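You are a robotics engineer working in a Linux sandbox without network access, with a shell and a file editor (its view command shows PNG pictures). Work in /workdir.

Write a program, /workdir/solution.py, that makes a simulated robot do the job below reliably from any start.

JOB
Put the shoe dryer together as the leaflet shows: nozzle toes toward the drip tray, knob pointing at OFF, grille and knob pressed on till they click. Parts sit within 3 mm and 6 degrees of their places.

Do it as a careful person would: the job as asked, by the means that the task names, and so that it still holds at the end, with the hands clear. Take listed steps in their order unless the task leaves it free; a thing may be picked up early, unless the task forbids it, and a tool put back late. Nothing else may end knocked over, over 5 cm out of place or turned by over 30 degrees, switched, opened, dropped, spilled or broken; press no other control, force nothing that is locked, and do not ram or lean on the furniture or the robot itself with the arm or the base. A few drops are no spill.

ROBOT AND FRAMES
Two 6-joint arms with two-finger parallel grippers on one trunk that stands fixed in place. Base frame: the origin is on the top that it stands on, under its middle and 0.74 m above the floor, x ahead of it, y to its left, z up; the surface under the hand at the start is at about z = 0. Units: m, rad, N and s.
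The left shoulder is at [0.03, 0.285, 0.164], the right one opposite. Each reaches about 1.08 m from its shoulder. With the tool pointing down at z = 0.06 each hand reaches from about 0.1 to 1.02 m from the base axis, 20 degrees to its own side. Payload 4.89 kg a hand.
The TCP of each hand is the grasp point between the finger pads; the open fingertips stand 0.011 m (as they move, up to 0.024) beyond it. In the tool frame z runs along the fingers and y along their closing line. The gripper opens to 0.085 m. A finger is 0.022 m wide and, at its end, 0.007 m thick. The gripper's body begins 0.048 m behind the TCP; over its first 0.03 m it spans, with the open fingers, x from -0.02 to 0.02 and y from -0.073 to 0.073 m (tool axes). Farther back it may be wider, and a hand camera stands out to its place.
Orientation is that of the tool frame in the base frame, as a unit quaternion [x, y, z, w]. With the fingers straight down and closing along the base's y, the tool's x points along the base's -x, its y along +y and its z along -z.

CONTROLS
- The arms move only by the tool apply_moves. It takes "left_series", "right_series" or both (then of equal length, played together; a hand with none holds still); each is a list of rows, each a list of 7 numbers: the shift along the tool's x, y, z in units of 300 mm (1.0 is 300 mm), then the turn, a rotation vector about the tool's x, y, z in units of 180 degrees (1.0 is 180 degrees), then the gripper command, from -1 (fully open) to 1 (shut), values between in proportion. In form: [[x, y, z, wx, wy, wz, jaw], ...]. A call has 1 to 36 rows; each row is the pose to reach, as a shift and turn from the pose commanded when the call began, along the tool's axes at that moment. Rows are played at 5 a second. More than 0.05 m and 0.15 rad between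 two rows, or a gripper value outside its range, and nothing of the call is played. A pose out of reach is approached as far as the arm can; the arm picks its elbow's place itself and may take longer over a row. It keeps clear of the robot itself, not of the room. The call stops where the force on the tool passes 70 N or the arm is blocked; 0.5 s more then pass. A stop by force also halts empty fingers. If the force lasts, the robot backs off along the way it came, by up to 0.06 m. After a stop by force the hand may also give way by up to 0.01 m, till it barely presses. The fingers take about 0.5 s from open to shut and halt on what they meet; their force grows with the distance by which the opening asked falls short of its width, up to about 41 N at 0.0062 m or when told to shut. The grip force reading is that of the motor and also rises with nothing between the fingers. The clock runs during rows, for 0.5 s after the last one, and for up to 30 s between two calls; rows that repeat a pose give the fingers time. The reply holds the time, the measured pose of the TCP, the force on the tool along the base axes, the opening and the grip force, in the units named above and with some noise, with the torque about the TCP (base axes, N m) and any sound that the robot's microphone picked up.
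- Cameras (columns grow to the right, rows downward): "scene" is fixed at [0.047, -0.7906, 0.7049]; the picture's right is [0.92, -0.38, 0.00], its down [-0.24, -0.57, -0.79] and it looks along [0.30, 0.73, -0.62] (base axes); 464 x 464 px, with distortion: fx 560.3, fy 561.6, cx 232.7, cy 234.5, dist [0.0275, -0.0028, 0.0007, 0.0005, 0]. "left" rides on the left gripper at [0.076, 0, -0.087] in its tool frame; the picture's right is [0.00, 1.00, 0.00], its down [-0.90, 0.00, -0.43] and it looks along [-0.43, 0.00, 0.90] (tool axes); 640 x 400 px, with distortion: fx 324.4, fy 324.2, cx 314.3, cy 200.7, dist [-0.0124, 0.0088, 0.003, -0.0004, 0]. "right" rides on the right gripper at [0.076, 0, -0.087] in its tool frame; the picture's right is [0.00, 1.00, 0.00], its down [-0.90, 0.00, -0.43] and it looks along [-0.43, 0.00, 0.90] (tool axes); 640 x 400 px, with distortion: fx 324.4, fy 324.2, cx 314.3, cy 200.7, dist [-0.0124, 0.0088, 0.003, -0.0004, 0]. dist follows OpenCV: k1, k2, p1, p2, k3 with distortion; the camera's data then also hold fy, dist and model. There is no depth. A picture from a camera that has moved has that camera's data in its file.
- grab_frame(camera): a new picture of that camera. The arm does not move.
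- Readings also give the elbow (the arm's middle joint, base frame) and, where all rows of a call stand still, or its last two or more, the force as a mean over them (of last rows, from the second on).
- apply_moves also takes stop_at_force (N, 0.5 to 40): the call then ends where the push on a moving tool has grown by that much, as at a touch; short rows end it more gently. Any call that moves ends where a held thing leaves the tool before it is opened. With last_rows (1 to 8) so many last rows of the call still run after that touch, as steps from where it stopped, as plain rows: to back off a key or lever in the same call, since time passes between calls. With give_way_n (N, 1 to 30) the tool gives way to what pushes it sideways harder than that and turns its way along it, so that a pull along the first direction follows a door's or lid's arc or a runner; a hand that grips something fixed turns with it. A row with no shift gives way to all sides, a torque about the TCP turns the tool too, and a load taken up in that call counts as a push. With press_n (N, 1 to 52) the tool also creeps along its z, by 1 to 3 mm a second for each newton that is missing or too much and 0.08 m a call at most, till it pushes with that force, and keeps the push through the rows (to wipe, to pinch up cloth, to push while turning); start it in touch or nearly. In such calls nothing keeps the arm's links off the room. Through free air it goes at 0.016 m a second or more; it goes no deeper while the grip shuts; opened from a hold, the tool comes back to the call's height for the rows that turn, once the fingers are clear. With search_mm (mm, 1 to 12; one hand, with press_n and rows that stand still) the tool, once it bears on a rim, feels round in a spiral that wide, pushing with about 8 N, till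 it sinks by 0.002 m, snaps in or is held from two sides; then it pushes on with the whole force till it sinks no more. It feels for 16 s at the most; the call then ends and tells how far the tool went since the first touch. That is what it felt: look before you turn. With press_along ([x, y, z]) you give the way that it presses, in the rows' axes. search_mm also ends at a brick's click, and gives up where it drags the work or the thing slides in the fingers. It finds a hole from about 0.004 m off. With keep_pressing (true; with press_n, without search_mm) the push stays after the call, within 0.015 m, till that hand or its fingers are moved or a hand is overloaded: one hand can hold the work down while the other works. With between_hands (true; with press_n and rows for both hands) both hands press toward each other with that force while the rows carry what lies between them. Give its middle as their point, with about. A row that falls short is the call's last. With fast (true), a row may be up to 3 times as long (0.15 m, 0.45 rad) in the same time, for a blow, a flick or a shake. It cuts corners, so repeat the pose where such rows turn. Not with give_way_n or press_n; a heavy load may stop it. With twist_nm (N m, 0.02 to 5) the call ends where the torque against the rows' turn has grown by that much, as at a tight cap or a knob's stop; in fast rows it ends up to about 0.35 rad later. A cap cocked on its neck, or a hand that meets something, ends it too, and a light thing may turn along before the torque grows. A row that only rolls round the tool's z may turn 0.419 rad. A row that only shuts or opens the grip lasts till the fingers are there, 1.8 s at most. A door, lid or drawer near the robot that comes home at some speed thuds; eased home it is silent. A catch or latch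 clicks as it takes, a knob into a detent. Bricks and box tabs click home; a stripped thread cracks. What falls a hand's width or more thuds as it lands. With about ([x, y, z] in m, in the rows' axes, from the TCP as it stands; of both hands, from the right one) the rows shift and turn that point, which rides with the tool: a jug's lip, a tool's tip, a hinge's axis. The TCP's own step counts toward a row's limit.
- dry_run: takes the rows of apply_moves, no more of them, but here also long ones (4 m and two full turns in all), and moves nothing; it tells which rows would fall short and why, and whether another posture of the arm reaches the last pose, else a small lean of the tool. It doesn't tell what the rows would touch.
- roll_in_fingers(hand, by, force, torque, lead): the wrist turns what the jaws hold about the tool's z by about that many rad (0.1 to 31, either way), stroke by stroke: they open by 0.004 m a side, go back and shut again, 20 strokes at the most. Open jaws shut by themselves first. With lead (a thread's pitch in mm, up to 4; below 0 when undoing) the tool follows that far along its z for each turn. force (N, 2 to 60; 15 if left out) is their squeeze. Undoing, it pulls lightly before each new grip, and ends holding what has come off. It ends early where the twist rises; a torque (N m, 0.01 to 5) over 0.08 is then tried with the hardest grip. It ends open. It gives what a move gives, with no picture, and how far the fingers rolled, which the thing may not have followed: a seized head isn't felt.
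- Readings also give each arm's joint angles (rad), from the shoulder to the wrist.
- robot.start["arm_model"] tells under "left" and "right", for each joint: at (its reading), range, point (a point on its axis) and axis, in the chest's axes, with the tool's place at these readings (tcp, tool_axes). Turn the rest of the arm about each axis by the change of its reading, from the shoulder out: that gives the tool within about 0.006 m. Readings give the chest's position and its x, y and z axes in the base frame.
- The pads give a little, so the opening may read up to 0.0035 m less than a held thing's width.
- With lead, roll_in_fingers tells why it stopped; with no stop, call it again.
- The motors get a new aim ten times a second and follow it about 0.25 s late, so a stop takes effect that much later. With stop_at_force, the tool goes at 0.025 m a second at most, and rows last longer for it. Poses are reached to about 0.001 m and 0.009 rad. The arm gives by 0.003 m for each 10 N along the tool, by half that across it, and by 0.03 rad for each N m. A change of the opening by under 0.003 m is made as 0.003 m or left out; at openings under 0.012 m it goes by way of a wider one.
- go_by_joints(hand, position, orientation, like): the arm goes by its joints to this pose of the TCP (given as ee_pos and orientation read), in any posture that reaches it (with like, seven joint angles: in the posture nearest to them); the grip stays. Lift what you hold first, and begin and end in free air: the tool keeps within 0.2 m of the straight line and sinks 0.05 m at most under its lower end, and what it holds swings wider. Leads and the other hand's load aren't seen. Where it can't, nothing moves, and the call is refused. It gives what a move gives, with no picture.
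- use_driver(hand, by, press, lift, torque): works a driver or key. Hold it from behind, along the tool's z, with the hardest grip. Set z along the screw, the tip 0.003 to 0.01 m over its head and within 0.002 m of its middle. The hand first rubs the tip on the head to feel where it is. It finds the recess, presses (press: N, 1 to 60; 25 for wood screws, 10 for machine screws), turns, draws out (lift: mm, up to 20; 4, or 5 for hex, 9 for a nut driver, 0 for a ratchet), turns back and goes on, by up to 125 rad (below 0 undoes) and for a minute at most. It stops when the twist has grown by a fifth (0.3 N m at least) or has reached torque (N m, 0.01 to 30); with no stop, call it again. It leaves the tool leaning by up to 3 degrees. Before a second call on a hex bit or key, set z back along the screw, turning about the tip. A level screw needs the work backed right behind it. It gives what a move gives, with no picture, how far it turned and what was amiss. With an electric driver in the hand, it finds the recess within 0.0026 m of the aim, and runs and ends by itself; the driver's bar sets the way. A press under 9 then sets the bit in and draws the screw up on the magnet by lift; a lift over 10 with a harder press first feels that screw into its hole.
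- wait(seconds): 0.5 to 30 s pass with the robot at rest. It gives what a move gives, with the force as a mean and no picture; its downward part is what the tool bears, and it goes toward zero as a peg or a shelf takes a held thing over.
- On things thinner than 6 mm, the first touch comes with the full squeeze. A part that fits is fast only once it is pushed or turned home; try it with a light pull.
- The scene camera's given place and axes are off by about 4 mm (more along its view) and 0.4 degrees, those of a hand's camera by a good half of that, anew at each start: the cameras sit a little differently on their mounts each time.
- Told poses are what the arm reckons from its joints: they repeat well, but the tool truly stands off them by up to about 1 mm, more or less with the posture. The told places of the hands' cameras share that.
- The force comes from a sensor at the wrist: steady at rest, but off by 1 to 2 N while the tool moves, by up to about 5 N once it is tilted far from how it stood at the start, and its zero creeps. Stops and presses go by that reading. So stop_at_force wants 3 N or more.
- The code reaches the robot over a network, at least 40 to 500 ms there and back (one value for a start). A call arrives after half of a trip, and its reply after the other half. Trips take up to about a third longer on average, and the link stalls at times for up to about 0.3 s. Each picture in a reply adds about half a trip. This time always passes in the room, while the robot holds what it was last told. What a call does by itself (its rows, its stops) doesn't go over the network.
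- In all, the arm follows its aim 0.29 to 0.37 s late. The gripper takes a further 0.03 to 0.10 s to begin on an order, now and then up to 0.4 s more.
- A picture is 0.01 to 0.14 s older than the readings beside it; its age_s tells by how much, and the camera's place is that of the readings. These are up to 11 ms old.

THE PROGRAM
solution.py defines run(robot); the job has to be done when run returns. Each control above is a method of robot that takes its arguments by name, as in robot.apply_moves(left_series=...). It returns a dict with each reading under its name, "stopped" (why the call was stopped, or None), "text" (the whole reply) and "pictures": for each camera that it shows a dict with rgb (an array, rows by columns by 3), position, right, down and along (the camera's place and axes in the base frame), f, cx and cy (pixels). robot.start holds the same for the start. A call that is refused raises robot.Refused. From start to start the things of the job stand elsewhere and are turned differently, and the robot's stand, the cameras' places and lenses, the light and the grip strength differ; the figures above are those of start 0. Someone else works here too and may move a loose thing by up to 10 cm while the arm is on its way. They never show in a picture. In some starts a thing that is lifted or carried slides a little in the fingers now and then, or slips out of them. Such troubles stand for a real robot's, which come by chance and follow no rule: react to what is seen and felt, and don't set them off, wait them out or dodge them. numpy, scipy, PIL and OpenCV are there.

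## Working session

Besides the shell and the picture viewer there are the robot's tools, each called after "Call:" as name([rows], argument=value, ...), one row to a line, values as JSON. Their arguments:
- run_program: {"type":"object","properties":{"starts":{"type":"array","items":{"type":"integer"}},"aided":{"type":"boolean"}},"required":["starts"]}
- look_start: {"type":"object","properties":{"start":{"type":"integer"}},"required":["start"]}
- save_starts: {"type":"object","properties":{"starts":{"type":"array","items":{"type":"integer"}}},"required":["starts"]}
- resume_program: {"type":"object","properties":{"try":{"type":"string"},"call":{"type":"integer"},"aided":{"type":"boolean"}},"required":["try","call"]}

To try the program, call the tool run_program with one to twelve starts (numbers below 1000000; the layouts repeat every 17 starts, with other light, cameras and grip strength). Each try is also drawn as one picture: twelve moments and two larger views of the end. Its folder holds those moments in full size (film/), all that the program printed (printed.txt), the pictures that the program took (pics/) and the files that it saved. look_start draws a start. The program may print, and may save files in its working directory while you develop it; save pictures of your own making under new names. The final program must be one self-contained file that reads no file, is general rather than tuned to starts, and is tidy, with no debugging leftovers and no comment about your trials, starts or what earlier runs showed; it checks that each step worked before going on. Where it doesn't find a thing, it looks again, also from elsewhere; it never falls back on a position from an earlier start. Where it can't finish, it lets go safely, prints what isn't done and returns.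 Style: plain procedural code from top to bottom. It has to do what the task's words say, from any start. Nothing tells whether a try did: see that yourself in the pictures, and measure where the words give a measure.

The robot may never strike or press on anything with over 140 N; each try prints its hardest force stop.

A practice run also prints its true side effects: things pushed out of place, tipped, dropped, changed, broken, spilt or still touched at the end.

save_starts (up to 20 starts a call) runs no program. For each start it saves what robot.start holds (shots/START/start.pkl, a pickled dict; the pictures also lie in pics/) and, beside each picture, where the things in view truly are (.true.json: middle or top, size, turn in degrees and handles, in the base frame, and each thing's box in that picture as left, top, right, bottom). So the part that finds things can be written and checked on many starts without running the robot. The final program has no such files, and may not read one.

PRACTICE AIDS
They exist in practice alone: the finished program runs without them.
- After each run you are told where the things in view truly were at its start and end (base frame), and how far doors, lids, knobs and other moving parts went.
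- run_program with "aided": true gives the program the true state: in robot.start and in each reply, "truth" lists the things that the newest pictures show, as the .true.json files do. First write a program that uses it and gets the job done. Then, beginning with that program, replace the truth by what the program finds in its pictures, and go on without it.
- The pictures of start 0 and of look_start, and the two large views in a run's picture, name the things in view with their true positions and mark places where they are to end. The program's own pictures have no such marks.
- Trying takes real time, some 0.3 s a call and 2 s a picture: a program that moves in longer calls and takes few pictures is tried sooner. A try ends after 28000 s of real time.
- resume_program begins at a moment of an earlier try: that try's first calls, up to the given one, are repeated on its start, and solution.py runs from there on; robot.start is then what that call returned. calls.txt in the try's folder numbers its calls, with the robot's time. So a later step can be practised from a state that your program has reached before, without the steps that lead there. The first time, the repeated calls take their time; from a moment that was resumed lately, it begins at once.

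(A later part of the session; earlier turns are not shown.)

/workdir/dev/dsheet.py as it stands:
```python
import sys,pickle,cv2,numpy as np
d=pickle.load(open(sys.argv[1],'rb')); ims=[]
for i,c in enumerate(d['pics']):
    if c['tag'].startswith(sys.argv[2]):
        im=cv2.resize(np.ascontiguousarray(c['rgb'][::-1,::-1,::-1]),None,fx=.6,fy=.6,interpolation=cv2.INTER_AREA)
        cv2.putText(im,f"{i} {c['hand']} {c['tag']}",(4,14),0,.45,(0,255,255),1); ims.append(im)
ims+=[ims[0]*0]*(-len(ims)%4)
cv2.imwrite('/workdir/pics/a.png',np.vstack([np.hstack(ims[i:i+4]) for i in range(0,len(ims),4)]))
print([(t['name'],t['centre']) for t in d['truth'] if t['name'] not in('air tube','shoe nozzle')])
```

View /workdir/pics/a.png

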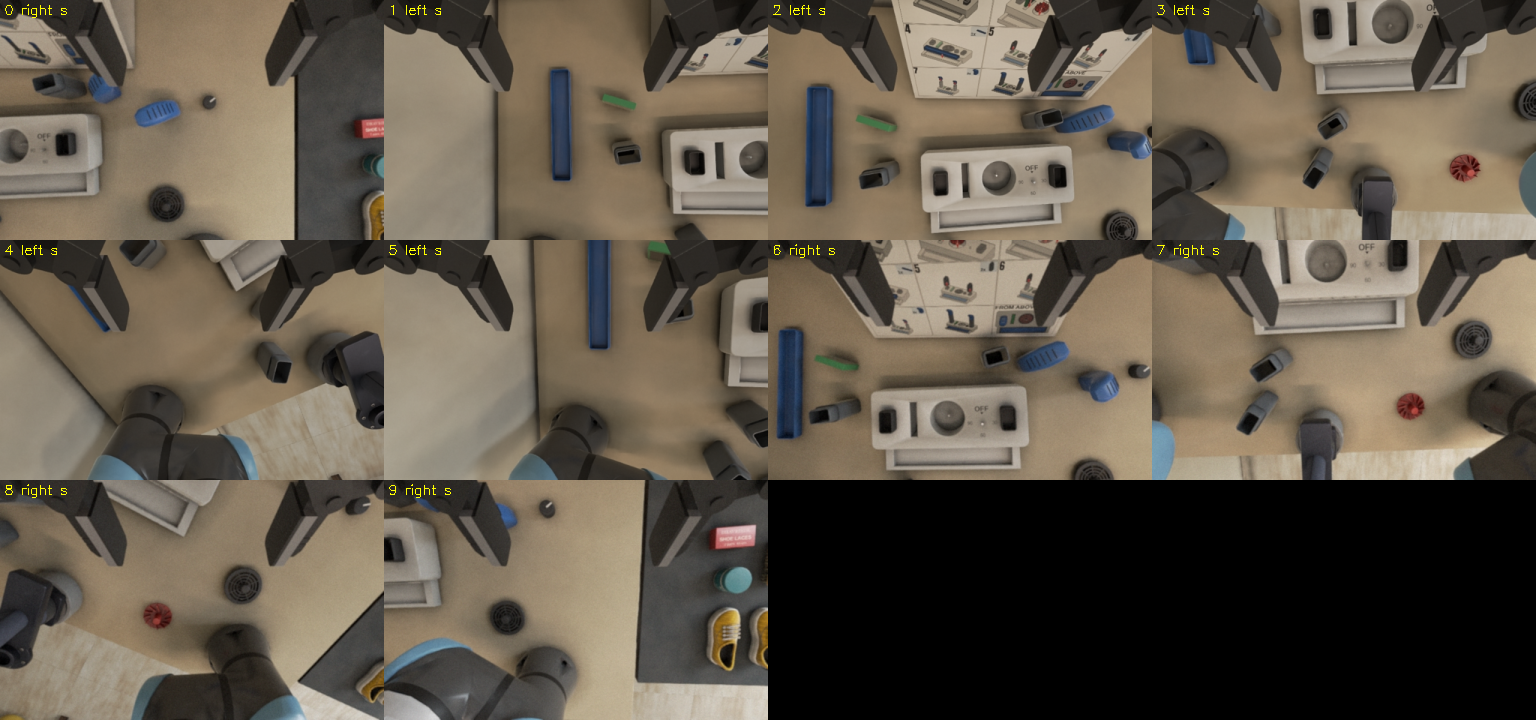

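Call:
run_program(starts=[1,2,3,4,5,6,7,8,10,11,12,16], aided=true)

```text
start 1: the program ran to its end; ended at 108 s after 54 calls; force stops 0; side effects: none; picture: runs/008_start1/film.png
truly, at the start (base frame, m): dryer body middle [0.283, 0.043, 0.04], turned -88.0 degrees; fan wheel middle [0.097, -0.133, 0.014], turned 9.0 degrees; charcoal filter middle [0.177, 0.339, 0.027], turned 3.0 degrees; drip tray middle [0.29, 0.404, 0.011], turned -68.0 degrees; air tube middle [0.459, 0.058, 0.048], turned -26.0 degrees; air tube middle [0.455, 0.24, 0.048], turned -24.0 degrees; air tube middle [0.479, -0.102, 0.048], turned 149.0 degrees; air tube middle [0.452, 0.397, 0.048], turned -168.0 degrees; shoe nozzle middle [0.397, -0.197, 0.049], turned 136.0 degrees; shoe nozzle middle [0.36, -0.345, 0.049], turned -37.0 degrees; fan grille middle [0.127, -0.254, 0.012], turned -125.0 degrees; timer knob middle [0.2, -0.381, 0.01], turned -4.0 degrees; dryer leaflet middle [0.617, 0.053, 0.133], turned -90.0 degrees
truly, at the end (base frame, m): dryer body middle [0.283, 0.043, 0.04], turned -88.0 degrees; fan wheel middle [0.097, -0.133, 0.014], turned 9.0 degrees; charcoal filter middle [0.177, 0.339, 0.027], turned 3.0 degrees; drip tray middle [0.29, 0.404, 0.011], turned -68.0 degrees; air tube middle [0.459, 0.058, 0.048], turned -26.0 degrees; air tube middle [0.455, 0.24, 0.048], turned -24.0 degrees; air tube middle [0.479, -0.102, 0.048], turned 149.0 degrees; air tube middle [0.452, 0.397, 0.048], turned -168.0 degrees; shoe nozzle middle [0.397, -0.197, 0.049], turned 136.0 degrees; shoe nozzle middle [0.36, -0.345, 0.049], turned -37.0 degrees; fan grille middle [0.127, -0.254, 0.012], turned -125.0 degrees; timer knob middle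 [0.2, -0.381, 0.01], turned -4.0 degrees; dryer leaflet middle [0.617, 0.053, 0.133], turned -90.0 degrees
16 things
no hover charcoal filter [0.177, 0.339, 0.027]
no hover drip tray [0.29, 0.404, 0.011]
no hover air tube [0.459, 0.058, 0.048]
no hover air tube [0.455, 0.24, 0.048]
no hover air tube [0.452, 0.397, 0.048]
path 4 0.14
no hover air tube [0.479, -0.102, 0.048]
no hover fan grille [0.127, -0.254, 0.012]
no hover timer knob [0.2, -0.381, 0.01]

start 2: the program ran to its end; ended at 138 s after 60 calls; force stops 0; side effects: none; picture: runs/008_start2/film.png
truly, at the start (base frame, m): dryer body middle [0.304, -0.052, 0.04], turned -91.0 degrees; fan wheel middle [0.483, -0.354, 0.014], turned -7.0 degrees; charcoal filter middle [0.536, 0.232, 0.027], turned -128.0 degrees; drip tray middle [0.259, 0.277, 0.011], turned -77.0 degrees; air tube middle [0.354, 0.402, 0.048], turned -94.0 degrees; air tube middle [0.366, 0.327, 0.048], turned 113.0 degrees; air tube middle [0.15, 0.322, 0.048], turned 80.0 degrees; air tube middle [0.544, 0.306, 0.048], turned 0.0 degrees; shoe nozzle middle [0.328, -0.332, 0.049], turned 133.0 degrees; shoe nozzle middle [0.357, -0.48, 0.049], turned 84.0 degrees; timer knob middle [0.208, -0.419, 0.01], turned 8.0 degrees; dryer leaflet middle [0.563, -0.061, 0.133], turned -91.0 degrees
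truly, at the end (base frame, m): dryer body middle [0.304, -0.052, 0.04], turned -91.0 degrees; fan wheel middle [0.483, -0.354, 0.014], turned -7.0 degrees; charcoal filter middle [0.536, 0.232, 0.027], turned -128.0 degrees; drip tray middle [0.259, 0.277, 0.011], turned -77.0 degrees; air tube middle [0.354, 0.402, 0.048], turned -94.0 degrees; air tube middle [0.366, 0.327, 0.048], turned 113.0 degrees; air tube middle [0.15, 0.322, 0.048], turned 80.0 degrees; air tube middle [0.544, 0.306, 0.048], turned 0.0 degrees; shoe nozzle middle [0.328, -0.332, 0.049], turned 133.0 degrees; shoe nozzle middle [0.357, -0.48, 0.049], turned 84.0 degrees; fan grille middle [0.116, -0.293, 0.012], turned 92.0 degrees; timer knob middle [0.208, -0.419, 0.01], turned 8.0 degrees; dryer leaflet middle [0.563, -0.061, 0.133], turned -91.0 degrees
15 things
path 3 0.06
path 4 0.19
path 3 0.21
no hover air tube [0.354, 0.402, 0.048]
no hover air tube [0.15, 0.322, 0.048]
path 3 0.06
path 3 0.34
path 3 0.18
no hover fan grille [0.116, -0.293, 0.012]
no hover timer knob [0.208, -0.419, 0.01]

start 3: the program ran to its end; ended at 143 s after 63 calls; force stops 0; side effects: none; picture: runs/008_start3/film.png
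truly, at the start (base frame, m): dryer body middle [0.283, -0.074, 0.04], turned -95.0 degrees; fan wheel middle [0.075, -0.283, 0.014], turned -157.0 degrees; charcoal filter middle [0.432, 0.142, 0.027], turned 175.0 degrees; drip tray middle [0.107, 0.201, 0.011], turned -101.0 degrees; air tube middle [0.492, 0.274, 0.048], turned -7.0 degrees; air tube middle [0.44, 0.01, 0.048], turned -159.0 degrees; air tube middle [0.373, 0.295, 0.048], turned -148.0 degrees; air tube middle [0.387, 0.221, 0.048], turned -86.0 degrees; shoe nozzle middle [0.448, -0.259, 0.049], turned -42.0 degrees; shoe nozzle middle [0.401, -0.438, 0.049], turned 0.0 degrees; fan grille middle [0.273, -0.361, 0.012], turned 62.0 degrees; timer knob middle [0.177, -0.371, 0.01], turned -44.0 degrees; dryer leaflet middle [0.617, -0.047, 0.133], turned -90.0 degrees
truly, at the end (base frame, m): dryer body middle [0.283, -0.074, 0.04], turned -95.0 degrees; fan wheel middle [0.075, -0.283, 0.014], turned -157.0 degrees; charcoal filter middle [0.432, 0.142, 0.027], turned 175.0 degrees; drip tray middle [0.107, 0.201, 0.011], turned -101.0 degrees; air tube middle [0.492, 0.274, 0.048], turned -7.0 degrees; air tube middle [0.44, 0.01, 0.048], turned -159.0 degrees; air tube middle [0.373, 0.295, 0.048], turned -148.0 degrees; air tube middle [0.387, 0.221, 0.048], turned -86.0 degrees; shoe nozzle middle [0.448, -0.259, 0.049], turned -42.0 degrees; shoe nozzle middle [0.401, -0.438, 0.049], turned 0.0 degrees; fan grille middle [0.273, -0.361, 0.012], turned 62.0 degrees; timer knob middle [0.177, -0.371, 0.01], turned -44.0 degrees
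truly, parts that move: brown carton left top flap turns from 90 (shut) to 0 (open) degrees: 0 at the start, 0 to 0 on the way, 0 at the end
15 things
no hover drip tray [0.107, 0.201, 0.011]
path 3 0.35
path 5 0.47
path 3 0.21
path 3 0.3
no hover fan wheel [0.075, -0.283, 0.014]
path 3 0.09
path 3 0.07
no hover timer knob [0.177, -0.371, 0.01]

start 4: the program ran to its end; ended at 123 s after 60 calls; force stops 0; side effects: none; picture: runs/008_start4/film.png
truly, at the start (base frame, m): dryer body middle [0.303, -0.047, 0.04], turned -90.0 degrees; charcoal filter middle [0.185, 0.382, 0.027], turned 90.0 degrees; drip tray middle [0.202, 0.211, 0.011], turned 25.0 degrees; air tube middle [0.371, 0.333, 0.048], turned -13.0 degrees; air tube middle [0.447, -0.038, 0.048], turned -162.0 degrees; air tube middle [0.439, 0.098, 0.048], turned -44.0 degrees; air tube middle [0.445, 0.23, 0.048], turned 115.0 degrees; shoe nozzle middle [0.438, -0.3, 0.049], turned 85.0 degrees; shoe nozzle middle [0.444, -0.405, 0.049], turned -66.0 degrees; fan grille middle [0.229, -0.417, 0.012], turned 170.0 degrees; timer knob middle [0.427, -0.521, 0.01], turned 45.0 degrees; dryer leaflet middle [0.617, -0.047, 0.133], turned -90.0 degrees
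truly, at the end (base frame, m): dryer body middle [0.303, -0.047, 0.04], turned -90.0 degrees; fan wheel middle [0.156, -0.148, 0.014], turned -155.0 degrees; charcoal filter middle [0.185, 0.382, 0.027], turned 90.0 degrees; drip tray middle [0.202, 0.211, 0.011], turned 25.0 degrees; air tube middle [0.371, 0.333, 0.048], turned -13.0 degrees; air tube middle [0.447, -0.038, 0.048], turned -162.0 degrees; air tube middle [0.439, 0.098, 0.048], turned -44.0 degrees; air tube middle [0.445, 0.23, 0.048], turned 115.0 degrees; shoe nozzle middle [0.438, -0.3, 0.049], turned 85.0 degrees; shoe nozzle middle [0.444, -0.405, 0.049], turned -66.0 degrees; fan grille middle [0.229, -0.417, 0.012], turned 170.0 degrees; timer knob middle [0.427, -0.521, 0.01], turned 45.0 degrees
truly, parts that move: brown carton left top flap turns from 90 (shut) to 0 (open) degrees: 0 at the start, 0 to 0 on the way, 0 at the end; brown carton left wall turns from 90 (shut) to 0 (open) degrees: 2 at the start, 2 to 2 on the way, 2 at the end
15 things
no hover charcoal filter [0.185, 0.382, 0.027]
no hover drip tray [0.202, 0.211, 0.011]
path 3 0.1
path 3 0.26
path 3 0.2
no hover air tube [0.447, -0.038, 0.048]
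no hover fan grille [0.229, -0.417, 0.012]

start 5: the program ran to its end; ended at 131 s after 63 calls; force stops 0; side effects: none; picture: runs/008_start5/film.png
truly, at the start (base frame, m): dryer body middle [0.303, 0.053, 0.04], turned -90.0 degrees; fan wheel middle [0.354, -0.205, 0.014], turned -9.0 degrees; charcoal filter middle [0.455, 0.4, 0.027], turned 106.0 degrees; drip tray middle [0.24, 0.384, 0.011], turned -75.0 degrees; air tube middle [0.453, -0.016, 0.048], turned 141.0 degrees; air tube middle [0.109, 0.17, 0.048], turned 151.0 degrees; air tube middle [0.409, 0.268, 0.048], turned -180.0 degrees; air tube middle [0.441, 0.058, 0.048], turned -5.0 degrees; shoe nozzle middle [0.443, -0.191, 0.049], turned -7.0 degrees; shoe nozzle middle [0.504, -0.33, 0.049], turned -167.0 degrees; fan grille middle [0.199, -0.208, 0.012], turned -49.0 degrees; timer knob middle [0.362, -0.329, 0.01], turned -56.0 degrees; dryer leaflet middle [0.617, 0.053, 0.133], turned -90.0 degrees
truly, at the end (base frame, m): dryer body middle [0.303, 0.053, 0.04], turned -90.0 degrees; fan wheel middle [0.354, -0.205, 0.014], turned -9.0 degrees; charcoal filter middle [0.455, 0.4, 0.027], turned 106.0 degrees; drip tray middle [0.24, 0.384, 0.011], turned -75.0 degrees; air tube middle [0.453, -0.016, 0.048], turned 141.0 degrees; air tube middle [0.109, 0.17, 0.048], turned 151.0 degrees; air tube middle [0.409, 0.268, 0.048], turned -180.0 degrees; air tube middle [0.441, 0.058, 0.048], turned -5.0 degrees; shoe nozzle middle [0.443, -0.191, 0.049], turned -7.0 degrees; shoe nozzle middle [0.504, -0.33, 0.049], turned -167.0 degrees; fan grille middle [0.199, -0.208, 0.012], turned -49.0 degrees; timer knob middle [0.362, -0.329, 0.01], turned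 -56.0 degrees; dryer leaflet middle [0.617, 0.053, 0.133], turned -90.0 degrees
truly, parts that move: brown carton left top flap turns from 90 (shut) to 0 (open) degrees: 0 at the start, 0 to 0 on the way, 0 at the end
16 things
path 4 0.08
no hover drip tray [0.24, 0.384, 0.011]
no hover air tube [0.109, 0.17, 0.048]
no hover air tube [0.441, 0.058, 0.048]
path 4 0.34
no hover air tube [0.453, -0.016, 0.048]
path 3 0.06

start 6: the program ran to its end; ended at 104 s after 58 calls; force stops 0; side effects: none; picture: runs/008_start6/film.png
truly, at the start (base frame, m): dryer body middle [0.33, -0.056, 0.04], turned -4.0 degrees; fan wheel middle [0.037, -0.28, 0.014], turned -104.0 degrees; charcoal filter middle [0.32, 0.311, 0.027], turned 63.0 degrees; drip tray middle [0.128, 0.217, 0.011], turned -143.0 degrees; air tube middle [0.477, 0.091, 0.048], turned 177.0 degrees; air tube middle [0.381, 0.236, 0.048], turned -144.0 degrees; air tube middle [0.288, 0.223, 0.048], turned -11.0 degrees; air tube middle [0.412, 0.382, 0.048], turned 125.0 degrees; shoe nozzle middle [0.246, -0.219, 0.049], turned 73.0 degrees; shoe nozzle middle [0.4, -0.291, 0.049], turned 129.0 degrees; fan grille middle [0.219, -0.349, 0.012], turned -102.0 degrees; timer knob middle [0.345, -0.465, 0.01], turned 106.0 degrees; dryer leaflet middle [0.617, -0.047, 0.133], turned -90.0 degrees
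truly, at the end (base frame, m): dryer body middle [0.33, -0.056, 0.04], turned -4.0 degrees; fan wheel middle [0.037, -0.28, 0.014], turned -104.0 degrees; charcoal filter middle [0.32, 0.311, 0.027], turned 63.0 degrees; drip tray middle [0.128, 0.217, 0.011], turned -143.0 degrees; air tube middle [0.477, 0.091, 0.048], turned 177.0 degrees; air tube middle [0.381, 0.236, 0.048], turned -144.0 degrees; air tube middle [0.288, 0.223, 0.048], turned -11.0 degrees; air tube middle [0.412, 0.382, 0.048], turned 125.0 degrees; shoe nozzle middle [0.246, -0.219, 0.049], turned 73.0 degrees; shoe nozzle middle [0.4, -0.291, 0.049], turned 129.0 degrees; fan grille middle [0.219, -0.349, 0.012], turned -102.0 degrees; timer knob middle [0.345, -0.465, 0.01], turned 106.0 degrees
truly, parts that move: brown carton left top flap turns from 90 (shut) to 0 (open) degrees: 0 at the start, 0 to 0 on the way, 0 at the end
15 things
no hover drip tray [0.128, 0.217, 0.011]
no hover air tube [0.477, 0.091, 0.048]
path 3 0.12
no hover air tube [0.412, 0.382, 0.048]
path 3 0.25
path 3 0.24
no hover fan wheel [0.037, -0.28, 0.014]
no hover fan grille [0.219, -0.349, 0.012]

start 7: the program ran to its end; ended at 111 s after 56 calls; force stops 0; side effects: none; picture: runs/008_start7/film.png
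truly, at the start (base frame, m): dryer body middle [0.303, -0.047, 0.04], turned -90.0 degrees; fan wheel middle [0.196, -0.301, 0.014], turned -175.0 degrees; charcoal filter middle [0.508, 0.206, 0.027], turned 95.0 degrees; drip tray middle [0.113, 0.125, 0.011], turned 85.0 degrees; air tube middle [0.455, -0.06, 0.048], turned -83.0 degrees; air tube middle [0.405, 0.177, 0.048], turned 88.0 degrees; air tube middle [0.429, 0.252, 0.048], turned 28.0 degrees; shoe nozzle middle [0.388, -0.284, 0.049], turned -119.0 degrees; shoe nozzle middle [0.362, -0.438, 0.049], turned 151.0 degrees; fan grille middle [0.202, -0.408, 0.012], turned -168.0 degrees; timer knob middle [0.244, -0.507, 0.01], turned 72.0 degrees; dryer leaflet middle [0.611, -0.074, 0.133], turned -86.0 degrees
truly, at the end (base frame, m): dryer body middle [0.303, -0.047, 0.04], turned -90.0 degrees; fan wheel middle [0.196, -0.301, 0.014], turned -175.0 degrees; charcoal filter middle [0.508, 0.206, 0.027], turned 95.0 degrees; drip tray middle [0.113, 0.125, 0.011], turned 85.0 degrees; air tube middle [0.455, -0.06, 0.048], turned -83.0 degrees; air tube middle [0.405, 0.177, 0.048], turned 88.0 degrees; air tube middle [0.257, 0.294, 0.048], turned 75.0 degrees; air tube middle [0.429, 0.252, 0.048], turned 28.0 degrees; shoe nozzle middle [0.388, -0.284, 0.049], turned -119.0 degrees; shoe nozzle middle [0.362, -0.438, 0.049], turned 151.0 degrees; fan grille middle [0.202, -0.408, 0.012], turned -168.0 degrees; timer knob middle [0.244, -0.507, 0.01], turned 72.0 degrees
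15 things
no hover charcoal filter [0.508, 0.206, 0.027]
no hover drip tray [0.113, 0.125, 0.011]
path 3 0.08
no hover fan wheel [0.196, -0.301, 0.014]
no hover air tube [0.455, -0.06, 0.048]
no hover fan grille [0.202, -0.408, 0.012]
no hover timer knob [0.244, -0.507, 0.01]

start 8: the program ran to its end; ended at 112 s after 62 calls; force stops 0; side effects: none; picture: runs/008_start8/film.png
truly, at the start (base frame, m): dryer body middle [0.269, -0.003, 0.04], turned 166.0 degrees; fan wheel middle [0.222, -0.198, 0.014], turned 166.0 degrees; charcoal filter middle [0.356, 0.337, 0.027], turned -26.0 degrees; drip tray middle [0.266, 0.36, 0.011], turned -97.0 degrees; air tube middle [0.359, 0.249, 0.048], turned 41.0 degrees; air tube middle [0.369, 0.417, 0.048], turned -73.0 degrees; air tube middle [0.134, 0.233, 0.048], turned 86.0 degrees; air tube middle [0.425, 0.199, 0.048], turned -5.0 degrees; shoe nozzle middle [0.369, -0.193, 0.049], turned 96.0 degrees; shoe nozzle middle [0.387, -0.299, 0.049], turned -108.0 degrees; fan grille middle [0.109, -0.277, 0.012], turned 148.0 degrees; timer knob middle [0.454, -0.377, 0.01], turned 114.0 degrees; dryer leaflet middle [0.599, -0.016, 0.133], turned -90.0 degrees
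truly, at the end (base frame, m): dryer body middle [0.269, -0.003, 0.04], turned 166.0 degrees; fan wheel middle [0.222, -0.198, 0.014], turned 166.0 degrees; charcoal filter middle [0.356, 0.337, 0.027], turned -26.0 degrees; drip tray middle [0.266, 0.36, 0.011], turned -97.0 degrees; air tube middle [0.359, 0.249, 0.048], turned 41.0 degrees; air tube middle [0.369, 0.417, 0.048], turned -73.0 degrees; air tube middle [0.134, 0.233, 0.048], turned 86.0 degrees; air tube middle [0.425, 0.199, 0.048], turned -5.0 degrees; shoe nozzle middle [0.369, -0.193, 0.049], turned 96.0 degrees; shoe nozzle middle [0.387, -0.299, 0.049], turned -108.0 degrees; fan grille middle [0.109, -0.277, 0.012], turned 148.0 degrees; timer knob middle [0.454, -0.377, 0.01], turned 114.0 degrees; dryer leaflet middle [0.599, -0.016, 0.133], turned -90.0 degrees
truly, parts that move: brown carton left top flap turns from 90 (shut) to 0 (open) degrees: 0 at the start, 0 to 0 on the way, 0 at the end
16 things
path 3 0.15
no hover air tube [0.369, 0.417, 0.048]
no hover air tube [0.134, 0.233, 0.048]
no hover air tube [0.425, 0.199, 0.048]
path 3 0.65
no hover fan grille [0.109, -0.277, 0.012]

start 10: the program ran to its end; ended at 107 s after 58 calls; force stops 0; side effects: none; picture: runs/008_start10/film.png
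truly, at the start (base frame, m): dryer body middle [0.31, -0.045, 0.04], turned -93.0 degrees; fan wheel middle [0.136, -0.205, 0.014], turned -94.0 degrees; charcoal filter middle [0.473, 0.161, 0.027], turned -19.0 degrees; drip tray middle [0.131, 0.266, 0.011], turned 1.0 degrees; air tube middle [0.457, 0.034, 0.048], turned -138.0 degrees; air tube middle [0.13, -0.049, 0.048], turned 166.0 degrees; air tube middle [0.162, 0.115, 0.048], turned -26.0 degrees; air tube middle [0.379, 0.356, 0.048], turned -54.0 degrees; shoe nozzle middle [0.416, -0.287, 0.049], turned -140.0 degrees; shoe nozzle middle [0.339, -0.414, 0.049], turned -40.0 degrees; fan grille middle [0.199, -0.34, 0.012], turned 33.0 degrees; timer knob middle [0.403, -0.511, 0.01], turned -134.0 degrees; dryer leaflet middle [0.617, -0.076, 0.133], turned -89.0 degrees
truly, at the end (base frame, m): dryer body middle [0.31, -0.045, 0.04], turned -93.0 degrees; fan wheel middle [0.136, -0.205, 0.014], turned -94.0 degrees; charcoal filter middle [0.473, 0.161, 0.027], turned -19.0 degrees; drip tray middle [0.131, 0.266, 0.011], turned 1.0 degrees; air tube middle [0.457, 0.034, 0.048], turned -138.0 degrees; air tube middle [0.13, -0.049, 0.048], turned 166.0 degrees; air tube middle [0.162, 0.115, 0.048], turned -26.0 degrees; air tube middle [0.379, 0.356, 0.048], turned -54.0 degrees; shoe nozzle middle [0.416, -0.287, 0.049], turned -140.0 degrees; shoe nozzle middle [0.339, -0.414, 0.049], turned -40.0 degrees; fan grille middle [0.199, -0.34, 0.012], turned 33.0 degrees; timer knob middle [0.403, -0.511, 0.01], turned -134.0 degrees
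truly, parts that move: brown carton left top flap turns from 90 (shut) to 0 (open) degrees: 0 at the start, 0 to 0 on the way, 0 at the end
15 things
no hover charcoal filter [0.473, 0.161, 0.027]
no hover drip tray [0.131, 0.266, 0.011]
no hover air tube [0.457, 0.034, 0.048]
no hover air tube [0.162, 0.115, 0.048]
path 3 0.07
path 3 0.09
path 3 0.08
no hover fan grille [0.199, -0.34, 0.012]

start 11: the program ran to its end; ended at 112 s after 59 calls; force stops 0; side effects: none; picture: runs/008_start11/film.png
truly, at the start (base frame, m): dryer body middle [0.282, -0.067, 0.04], turned 90.0 degrees; fan wheel middle [0.165, -0.506, 0.014], turned -42.0 degrees; charcoal filter middle [0.059, 0.257, 0.027], turned -1.0 degrees; drip tray middle [0.233, 0.263, 0.011], turned -90.0 degrees; air tube middle [0.442, 0.341, 0.048], turned 157.0 degrees; air tube middle [0.137, 0.12, 0.048], turned -57.0 degrees; air tube middle [0.442, -0.014, 0.048], turned -5.0 degrees; air tube middle [0.382, 0.249, 0.048], turned -35.0 degrees; shoe nozzle middle [0.368, -0.284, 0.049], turned -66.0 degrees; shoe nozzle middle [0.489, -0.332, 0.049], turned -172.0 degrees; fan grille middle [0.18, -0.355, 0.012], turned -11.0 degrees; timer knob middle [0.277, -0.382, 0.01], turned 30.0 degrees; dryer leaflet middle [0.616, -0.036, 0.133], turned -91.0 degrees
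truly, at the end (base frame, m): dryer body middle [0.282, -0.067, 0.04], turned 90.0 degrees; fan wheel middle [0.165, -0.506, 0.014], turned -42.0 degrees; charcoal filter middle [0.059, 0.257, 0.027], turned -1.0 degrees; drip tray middle [0.233, 0.263, 0.011], turned -90.0 degrees; air tube middle [0.442, 0.341, 0.048], turned 157.0 degrees; air tube middle [0.137, 0.12, 0.048], turned -57.0 degrees; air tube middle [0.442, -0.014, 0.048], turned -5.0 degrees; air tube middle [0.382, 0.249, 0.048], turned -35.0 degrees; shoe nozzle middle [0.368, -0.284, 0.049], turned -66.0 degrees; shoe nozzle middle [0.489, -0.332, 0.049], turned -172.0 degrees; fan grille middle [0.18, -0.355, 0.012], turned -11.0 degrees; timer knob middle [0.277, -0.382, 0.01], turned 30.0 degrees; dryer leaflet middle [0.616, -0.036, 0.133], turned -91.0 degrees
15 things
no hover charcoal filter [0.059, 0.257, 0.027]
path 3 0.34
no hover air tube [0.137, 0.12, 0.048]
path 3 0.52
no hover fan wheel [0.165, -0.506, 0.014]
no hover air tube [0.442, -0.014, 0.048]
path 4 0.04
no hover fan grille [0.18, -0.355, 0.012]

start 12: the program ran to its end; ended at 128 s after 62 calls; force stops 0; side effects: none; picture: runs/008_start12/film.png
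truly, at the start (base frame, m): dryer body middle [0.272, 0.085, 0.04], turned -89.0 degrees; fan wheel middle [0.082, -0.091, 0.014], turned -163.0 degrees; charcoal filter middle [0.144, 0.242, 0.007], turned 75.0 degrees; drip tray middle [0.216, 0.401, 0.011], turned -95.0 degrees; air tube middle [0.056, 0.182, 0.048], turned 88.0 degrees; air tube middle [0.331, 0.516, 0.048], turned 169.0 degrees; air tube middle [0.413, 0.095, 0.048], turned -74.0 degrees; air tube middle [0.405, 0.334, 0.048], turned 29.0 degrees; shoe nozzle middle [0.209, -0.143, 0.049], turned -87.0 degrees; shoe nozzle middle [0.319, -0.292, 0.049], turned 135.0 degrees; fan grille middle [0.15, -0.282, 0.012], turned 139.0 degrees; dryer leaflet middle [0.565, 0.114, 0.133], turned -91.0 degrees
truly, at the end (base frame, m): dryer body middle [0.272, 0.085, 0.04], turned -89.0 degrees; fan wheel middle [0.082, -0.091, 0.014], turned -163.0 degrees; charcoal filter middle [0.144, 0.242, 0.007], turned 75.0 degrees; drip tray middle [0.216, 0.401, 0.011], turned -95.0 degrees; air tube middle [0.056, 0.182, 0.048], turned 88.0 degrees; air tube middle [0.331, 0.516, 0.048], turned 169.0 degrees; air tube middle [0.413, 0.095, 0.048], turned -74.0 degrees; air tube middle [0.405, 0.334, 0.048], turned 29.0 degrees; shoe nozzle middle [0.209, -0.143, 0.049], turned -87.0 degrees; shoe nozzle middle [0.319, -0.292, 0.049], turned 135.0 degrees; fan grille middle [0.15, -0.282, 0.012], turned 139.0 degrees; timer knob middle [0.414, -0.31, 0.01], turned -62.0 degrees; dryer leaflet middle [0.565, 0.114, 0.133], turned -91.0 degrees; shoe lace packet middle [0.331, -0.66, 0.011], turned -86.0 degrees
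truly, parts that move: brown carton left top flap turns from 90 (shut) to 0 (open) degrees: 0 at the start, 0 to 0 on the way, 0 at the end; brown carton front top flap turns from 90 (shut) to 0 (open) degrees: 0 at the start, 0 to 0 on the way, 0 at the end
17 things
path 3 0.09
no hover charcoal filter [0.144, 0.242, 0.007]
no hover drip tray [0.216, 0.401, 0.011]
no hover air tube [0.056, 0.182, 0.048]
no hover air tube [0.331, 0.516, 0.048]
no hover air tube [0.413, 0.095, 0.048]
path 3 0.37
path 3 0.1
path 3 0.03
path 4 0.11
no hover fan grille [0.15, -0.282, 0.012]

start 16: the program ran to its end; ended at 135 s after 63 calls; force stops 0; side effects: none; picture: runs/008_start16/film.png
truly, at the start (base frame, m): dryer body middle [0.387, 0.062, 0.04], turned -89.0 degrees; fan wheel middle [0.16, -0.035, 0.014], turned 122.0 degrees; charcoal filter middle [0.204, 0.162, 0.027], turned 95.0 degrees; drip tray middle [0.245, 0.421, 0.011], turned -100.0 degrees; air tube middle [0.349, 0.373, 0.048], turned 138.0 degrees; air tube middle [0.437, 0.49, 0.048], turned 23.0 degrees; air tube middle [0.327, 0.466, 0.048], turned 10.0 degrees; shoe nozzle middle [0.364, -0.165, 0.049], turned 110.0 degrees; shoe nozzle middle [0.516, -0.209, 0.049], turned 14.0 degrees; timer knob middle [0.253, -0.338, 0.01], turned -164.0 degrees; dryer leaflet middle [0.61, 0.075, 0.133], turned -91.0 degrees
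truly, at the end (base frame, m): dryer body middle [0.387, 0.062, 0.04], turned -89.0 degrees; fan wheel middle [0.16, -0.035, 0.014], turned 122.0 degrees; charcoal filter middle [0.204, 0.162, 0.027], turned 95.0 degrees; drip tray middle [0.245, 0.421, 0.011], turned -100.0 degrees; air tube middle [0.349, 0.373, 0.048], turned 138.0 degrees; air tube middle [0.031, 0.158, 0.048], turned 163.0 degrees; air tube middle [0.437, 0.49, 0.048], turned 23.0 degrees; air tube middle [0.327, 0.466, 0.048], turned 10.0 degrees; shoe nozzle middle [0.364, -0.165, 0.049], turned 110.0 degrees; shoe nozzle middle [0.516, -0.209, 0.049], turned 14.0 degrees; fan grille middle [0.112, -0.177, 0.012], turned 18.0 degrees; timer knob middle [0.253, -0.338, 0.01], turned -164.0 degrees; dryer leaflet middle [0.61, 0.075, 0.133], turned -91.0 degrees
truly, parts that move: brown carton left top flap turns from 90 (shut) to 0 (open) degrees: 0 at the start, 0 to 0 on the way, 0 at the end; brown carton front top flap turns from 90 (shut) to 0 (open) degrees: 0 at the start, 0 to 0 on the way, 0 at the end; brown carton left bottom flap turns from 90 (shut) to 0 (open) degrees: 0 at the start, 0 to 0 on the way, 0 at the end
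17 things
path 3 0.02
path 4 0.02
path 3 0.02
no hover drip tray [0.245, 0.421, 0.011]
no hover air tube [0.031, 0.158, 0.048]
no hover air tube [0.437, 0.49, 0.048]
path 4 0.04
path 4 0.03
path 4 0.06
path 3 0.02
path 3 0.08
```

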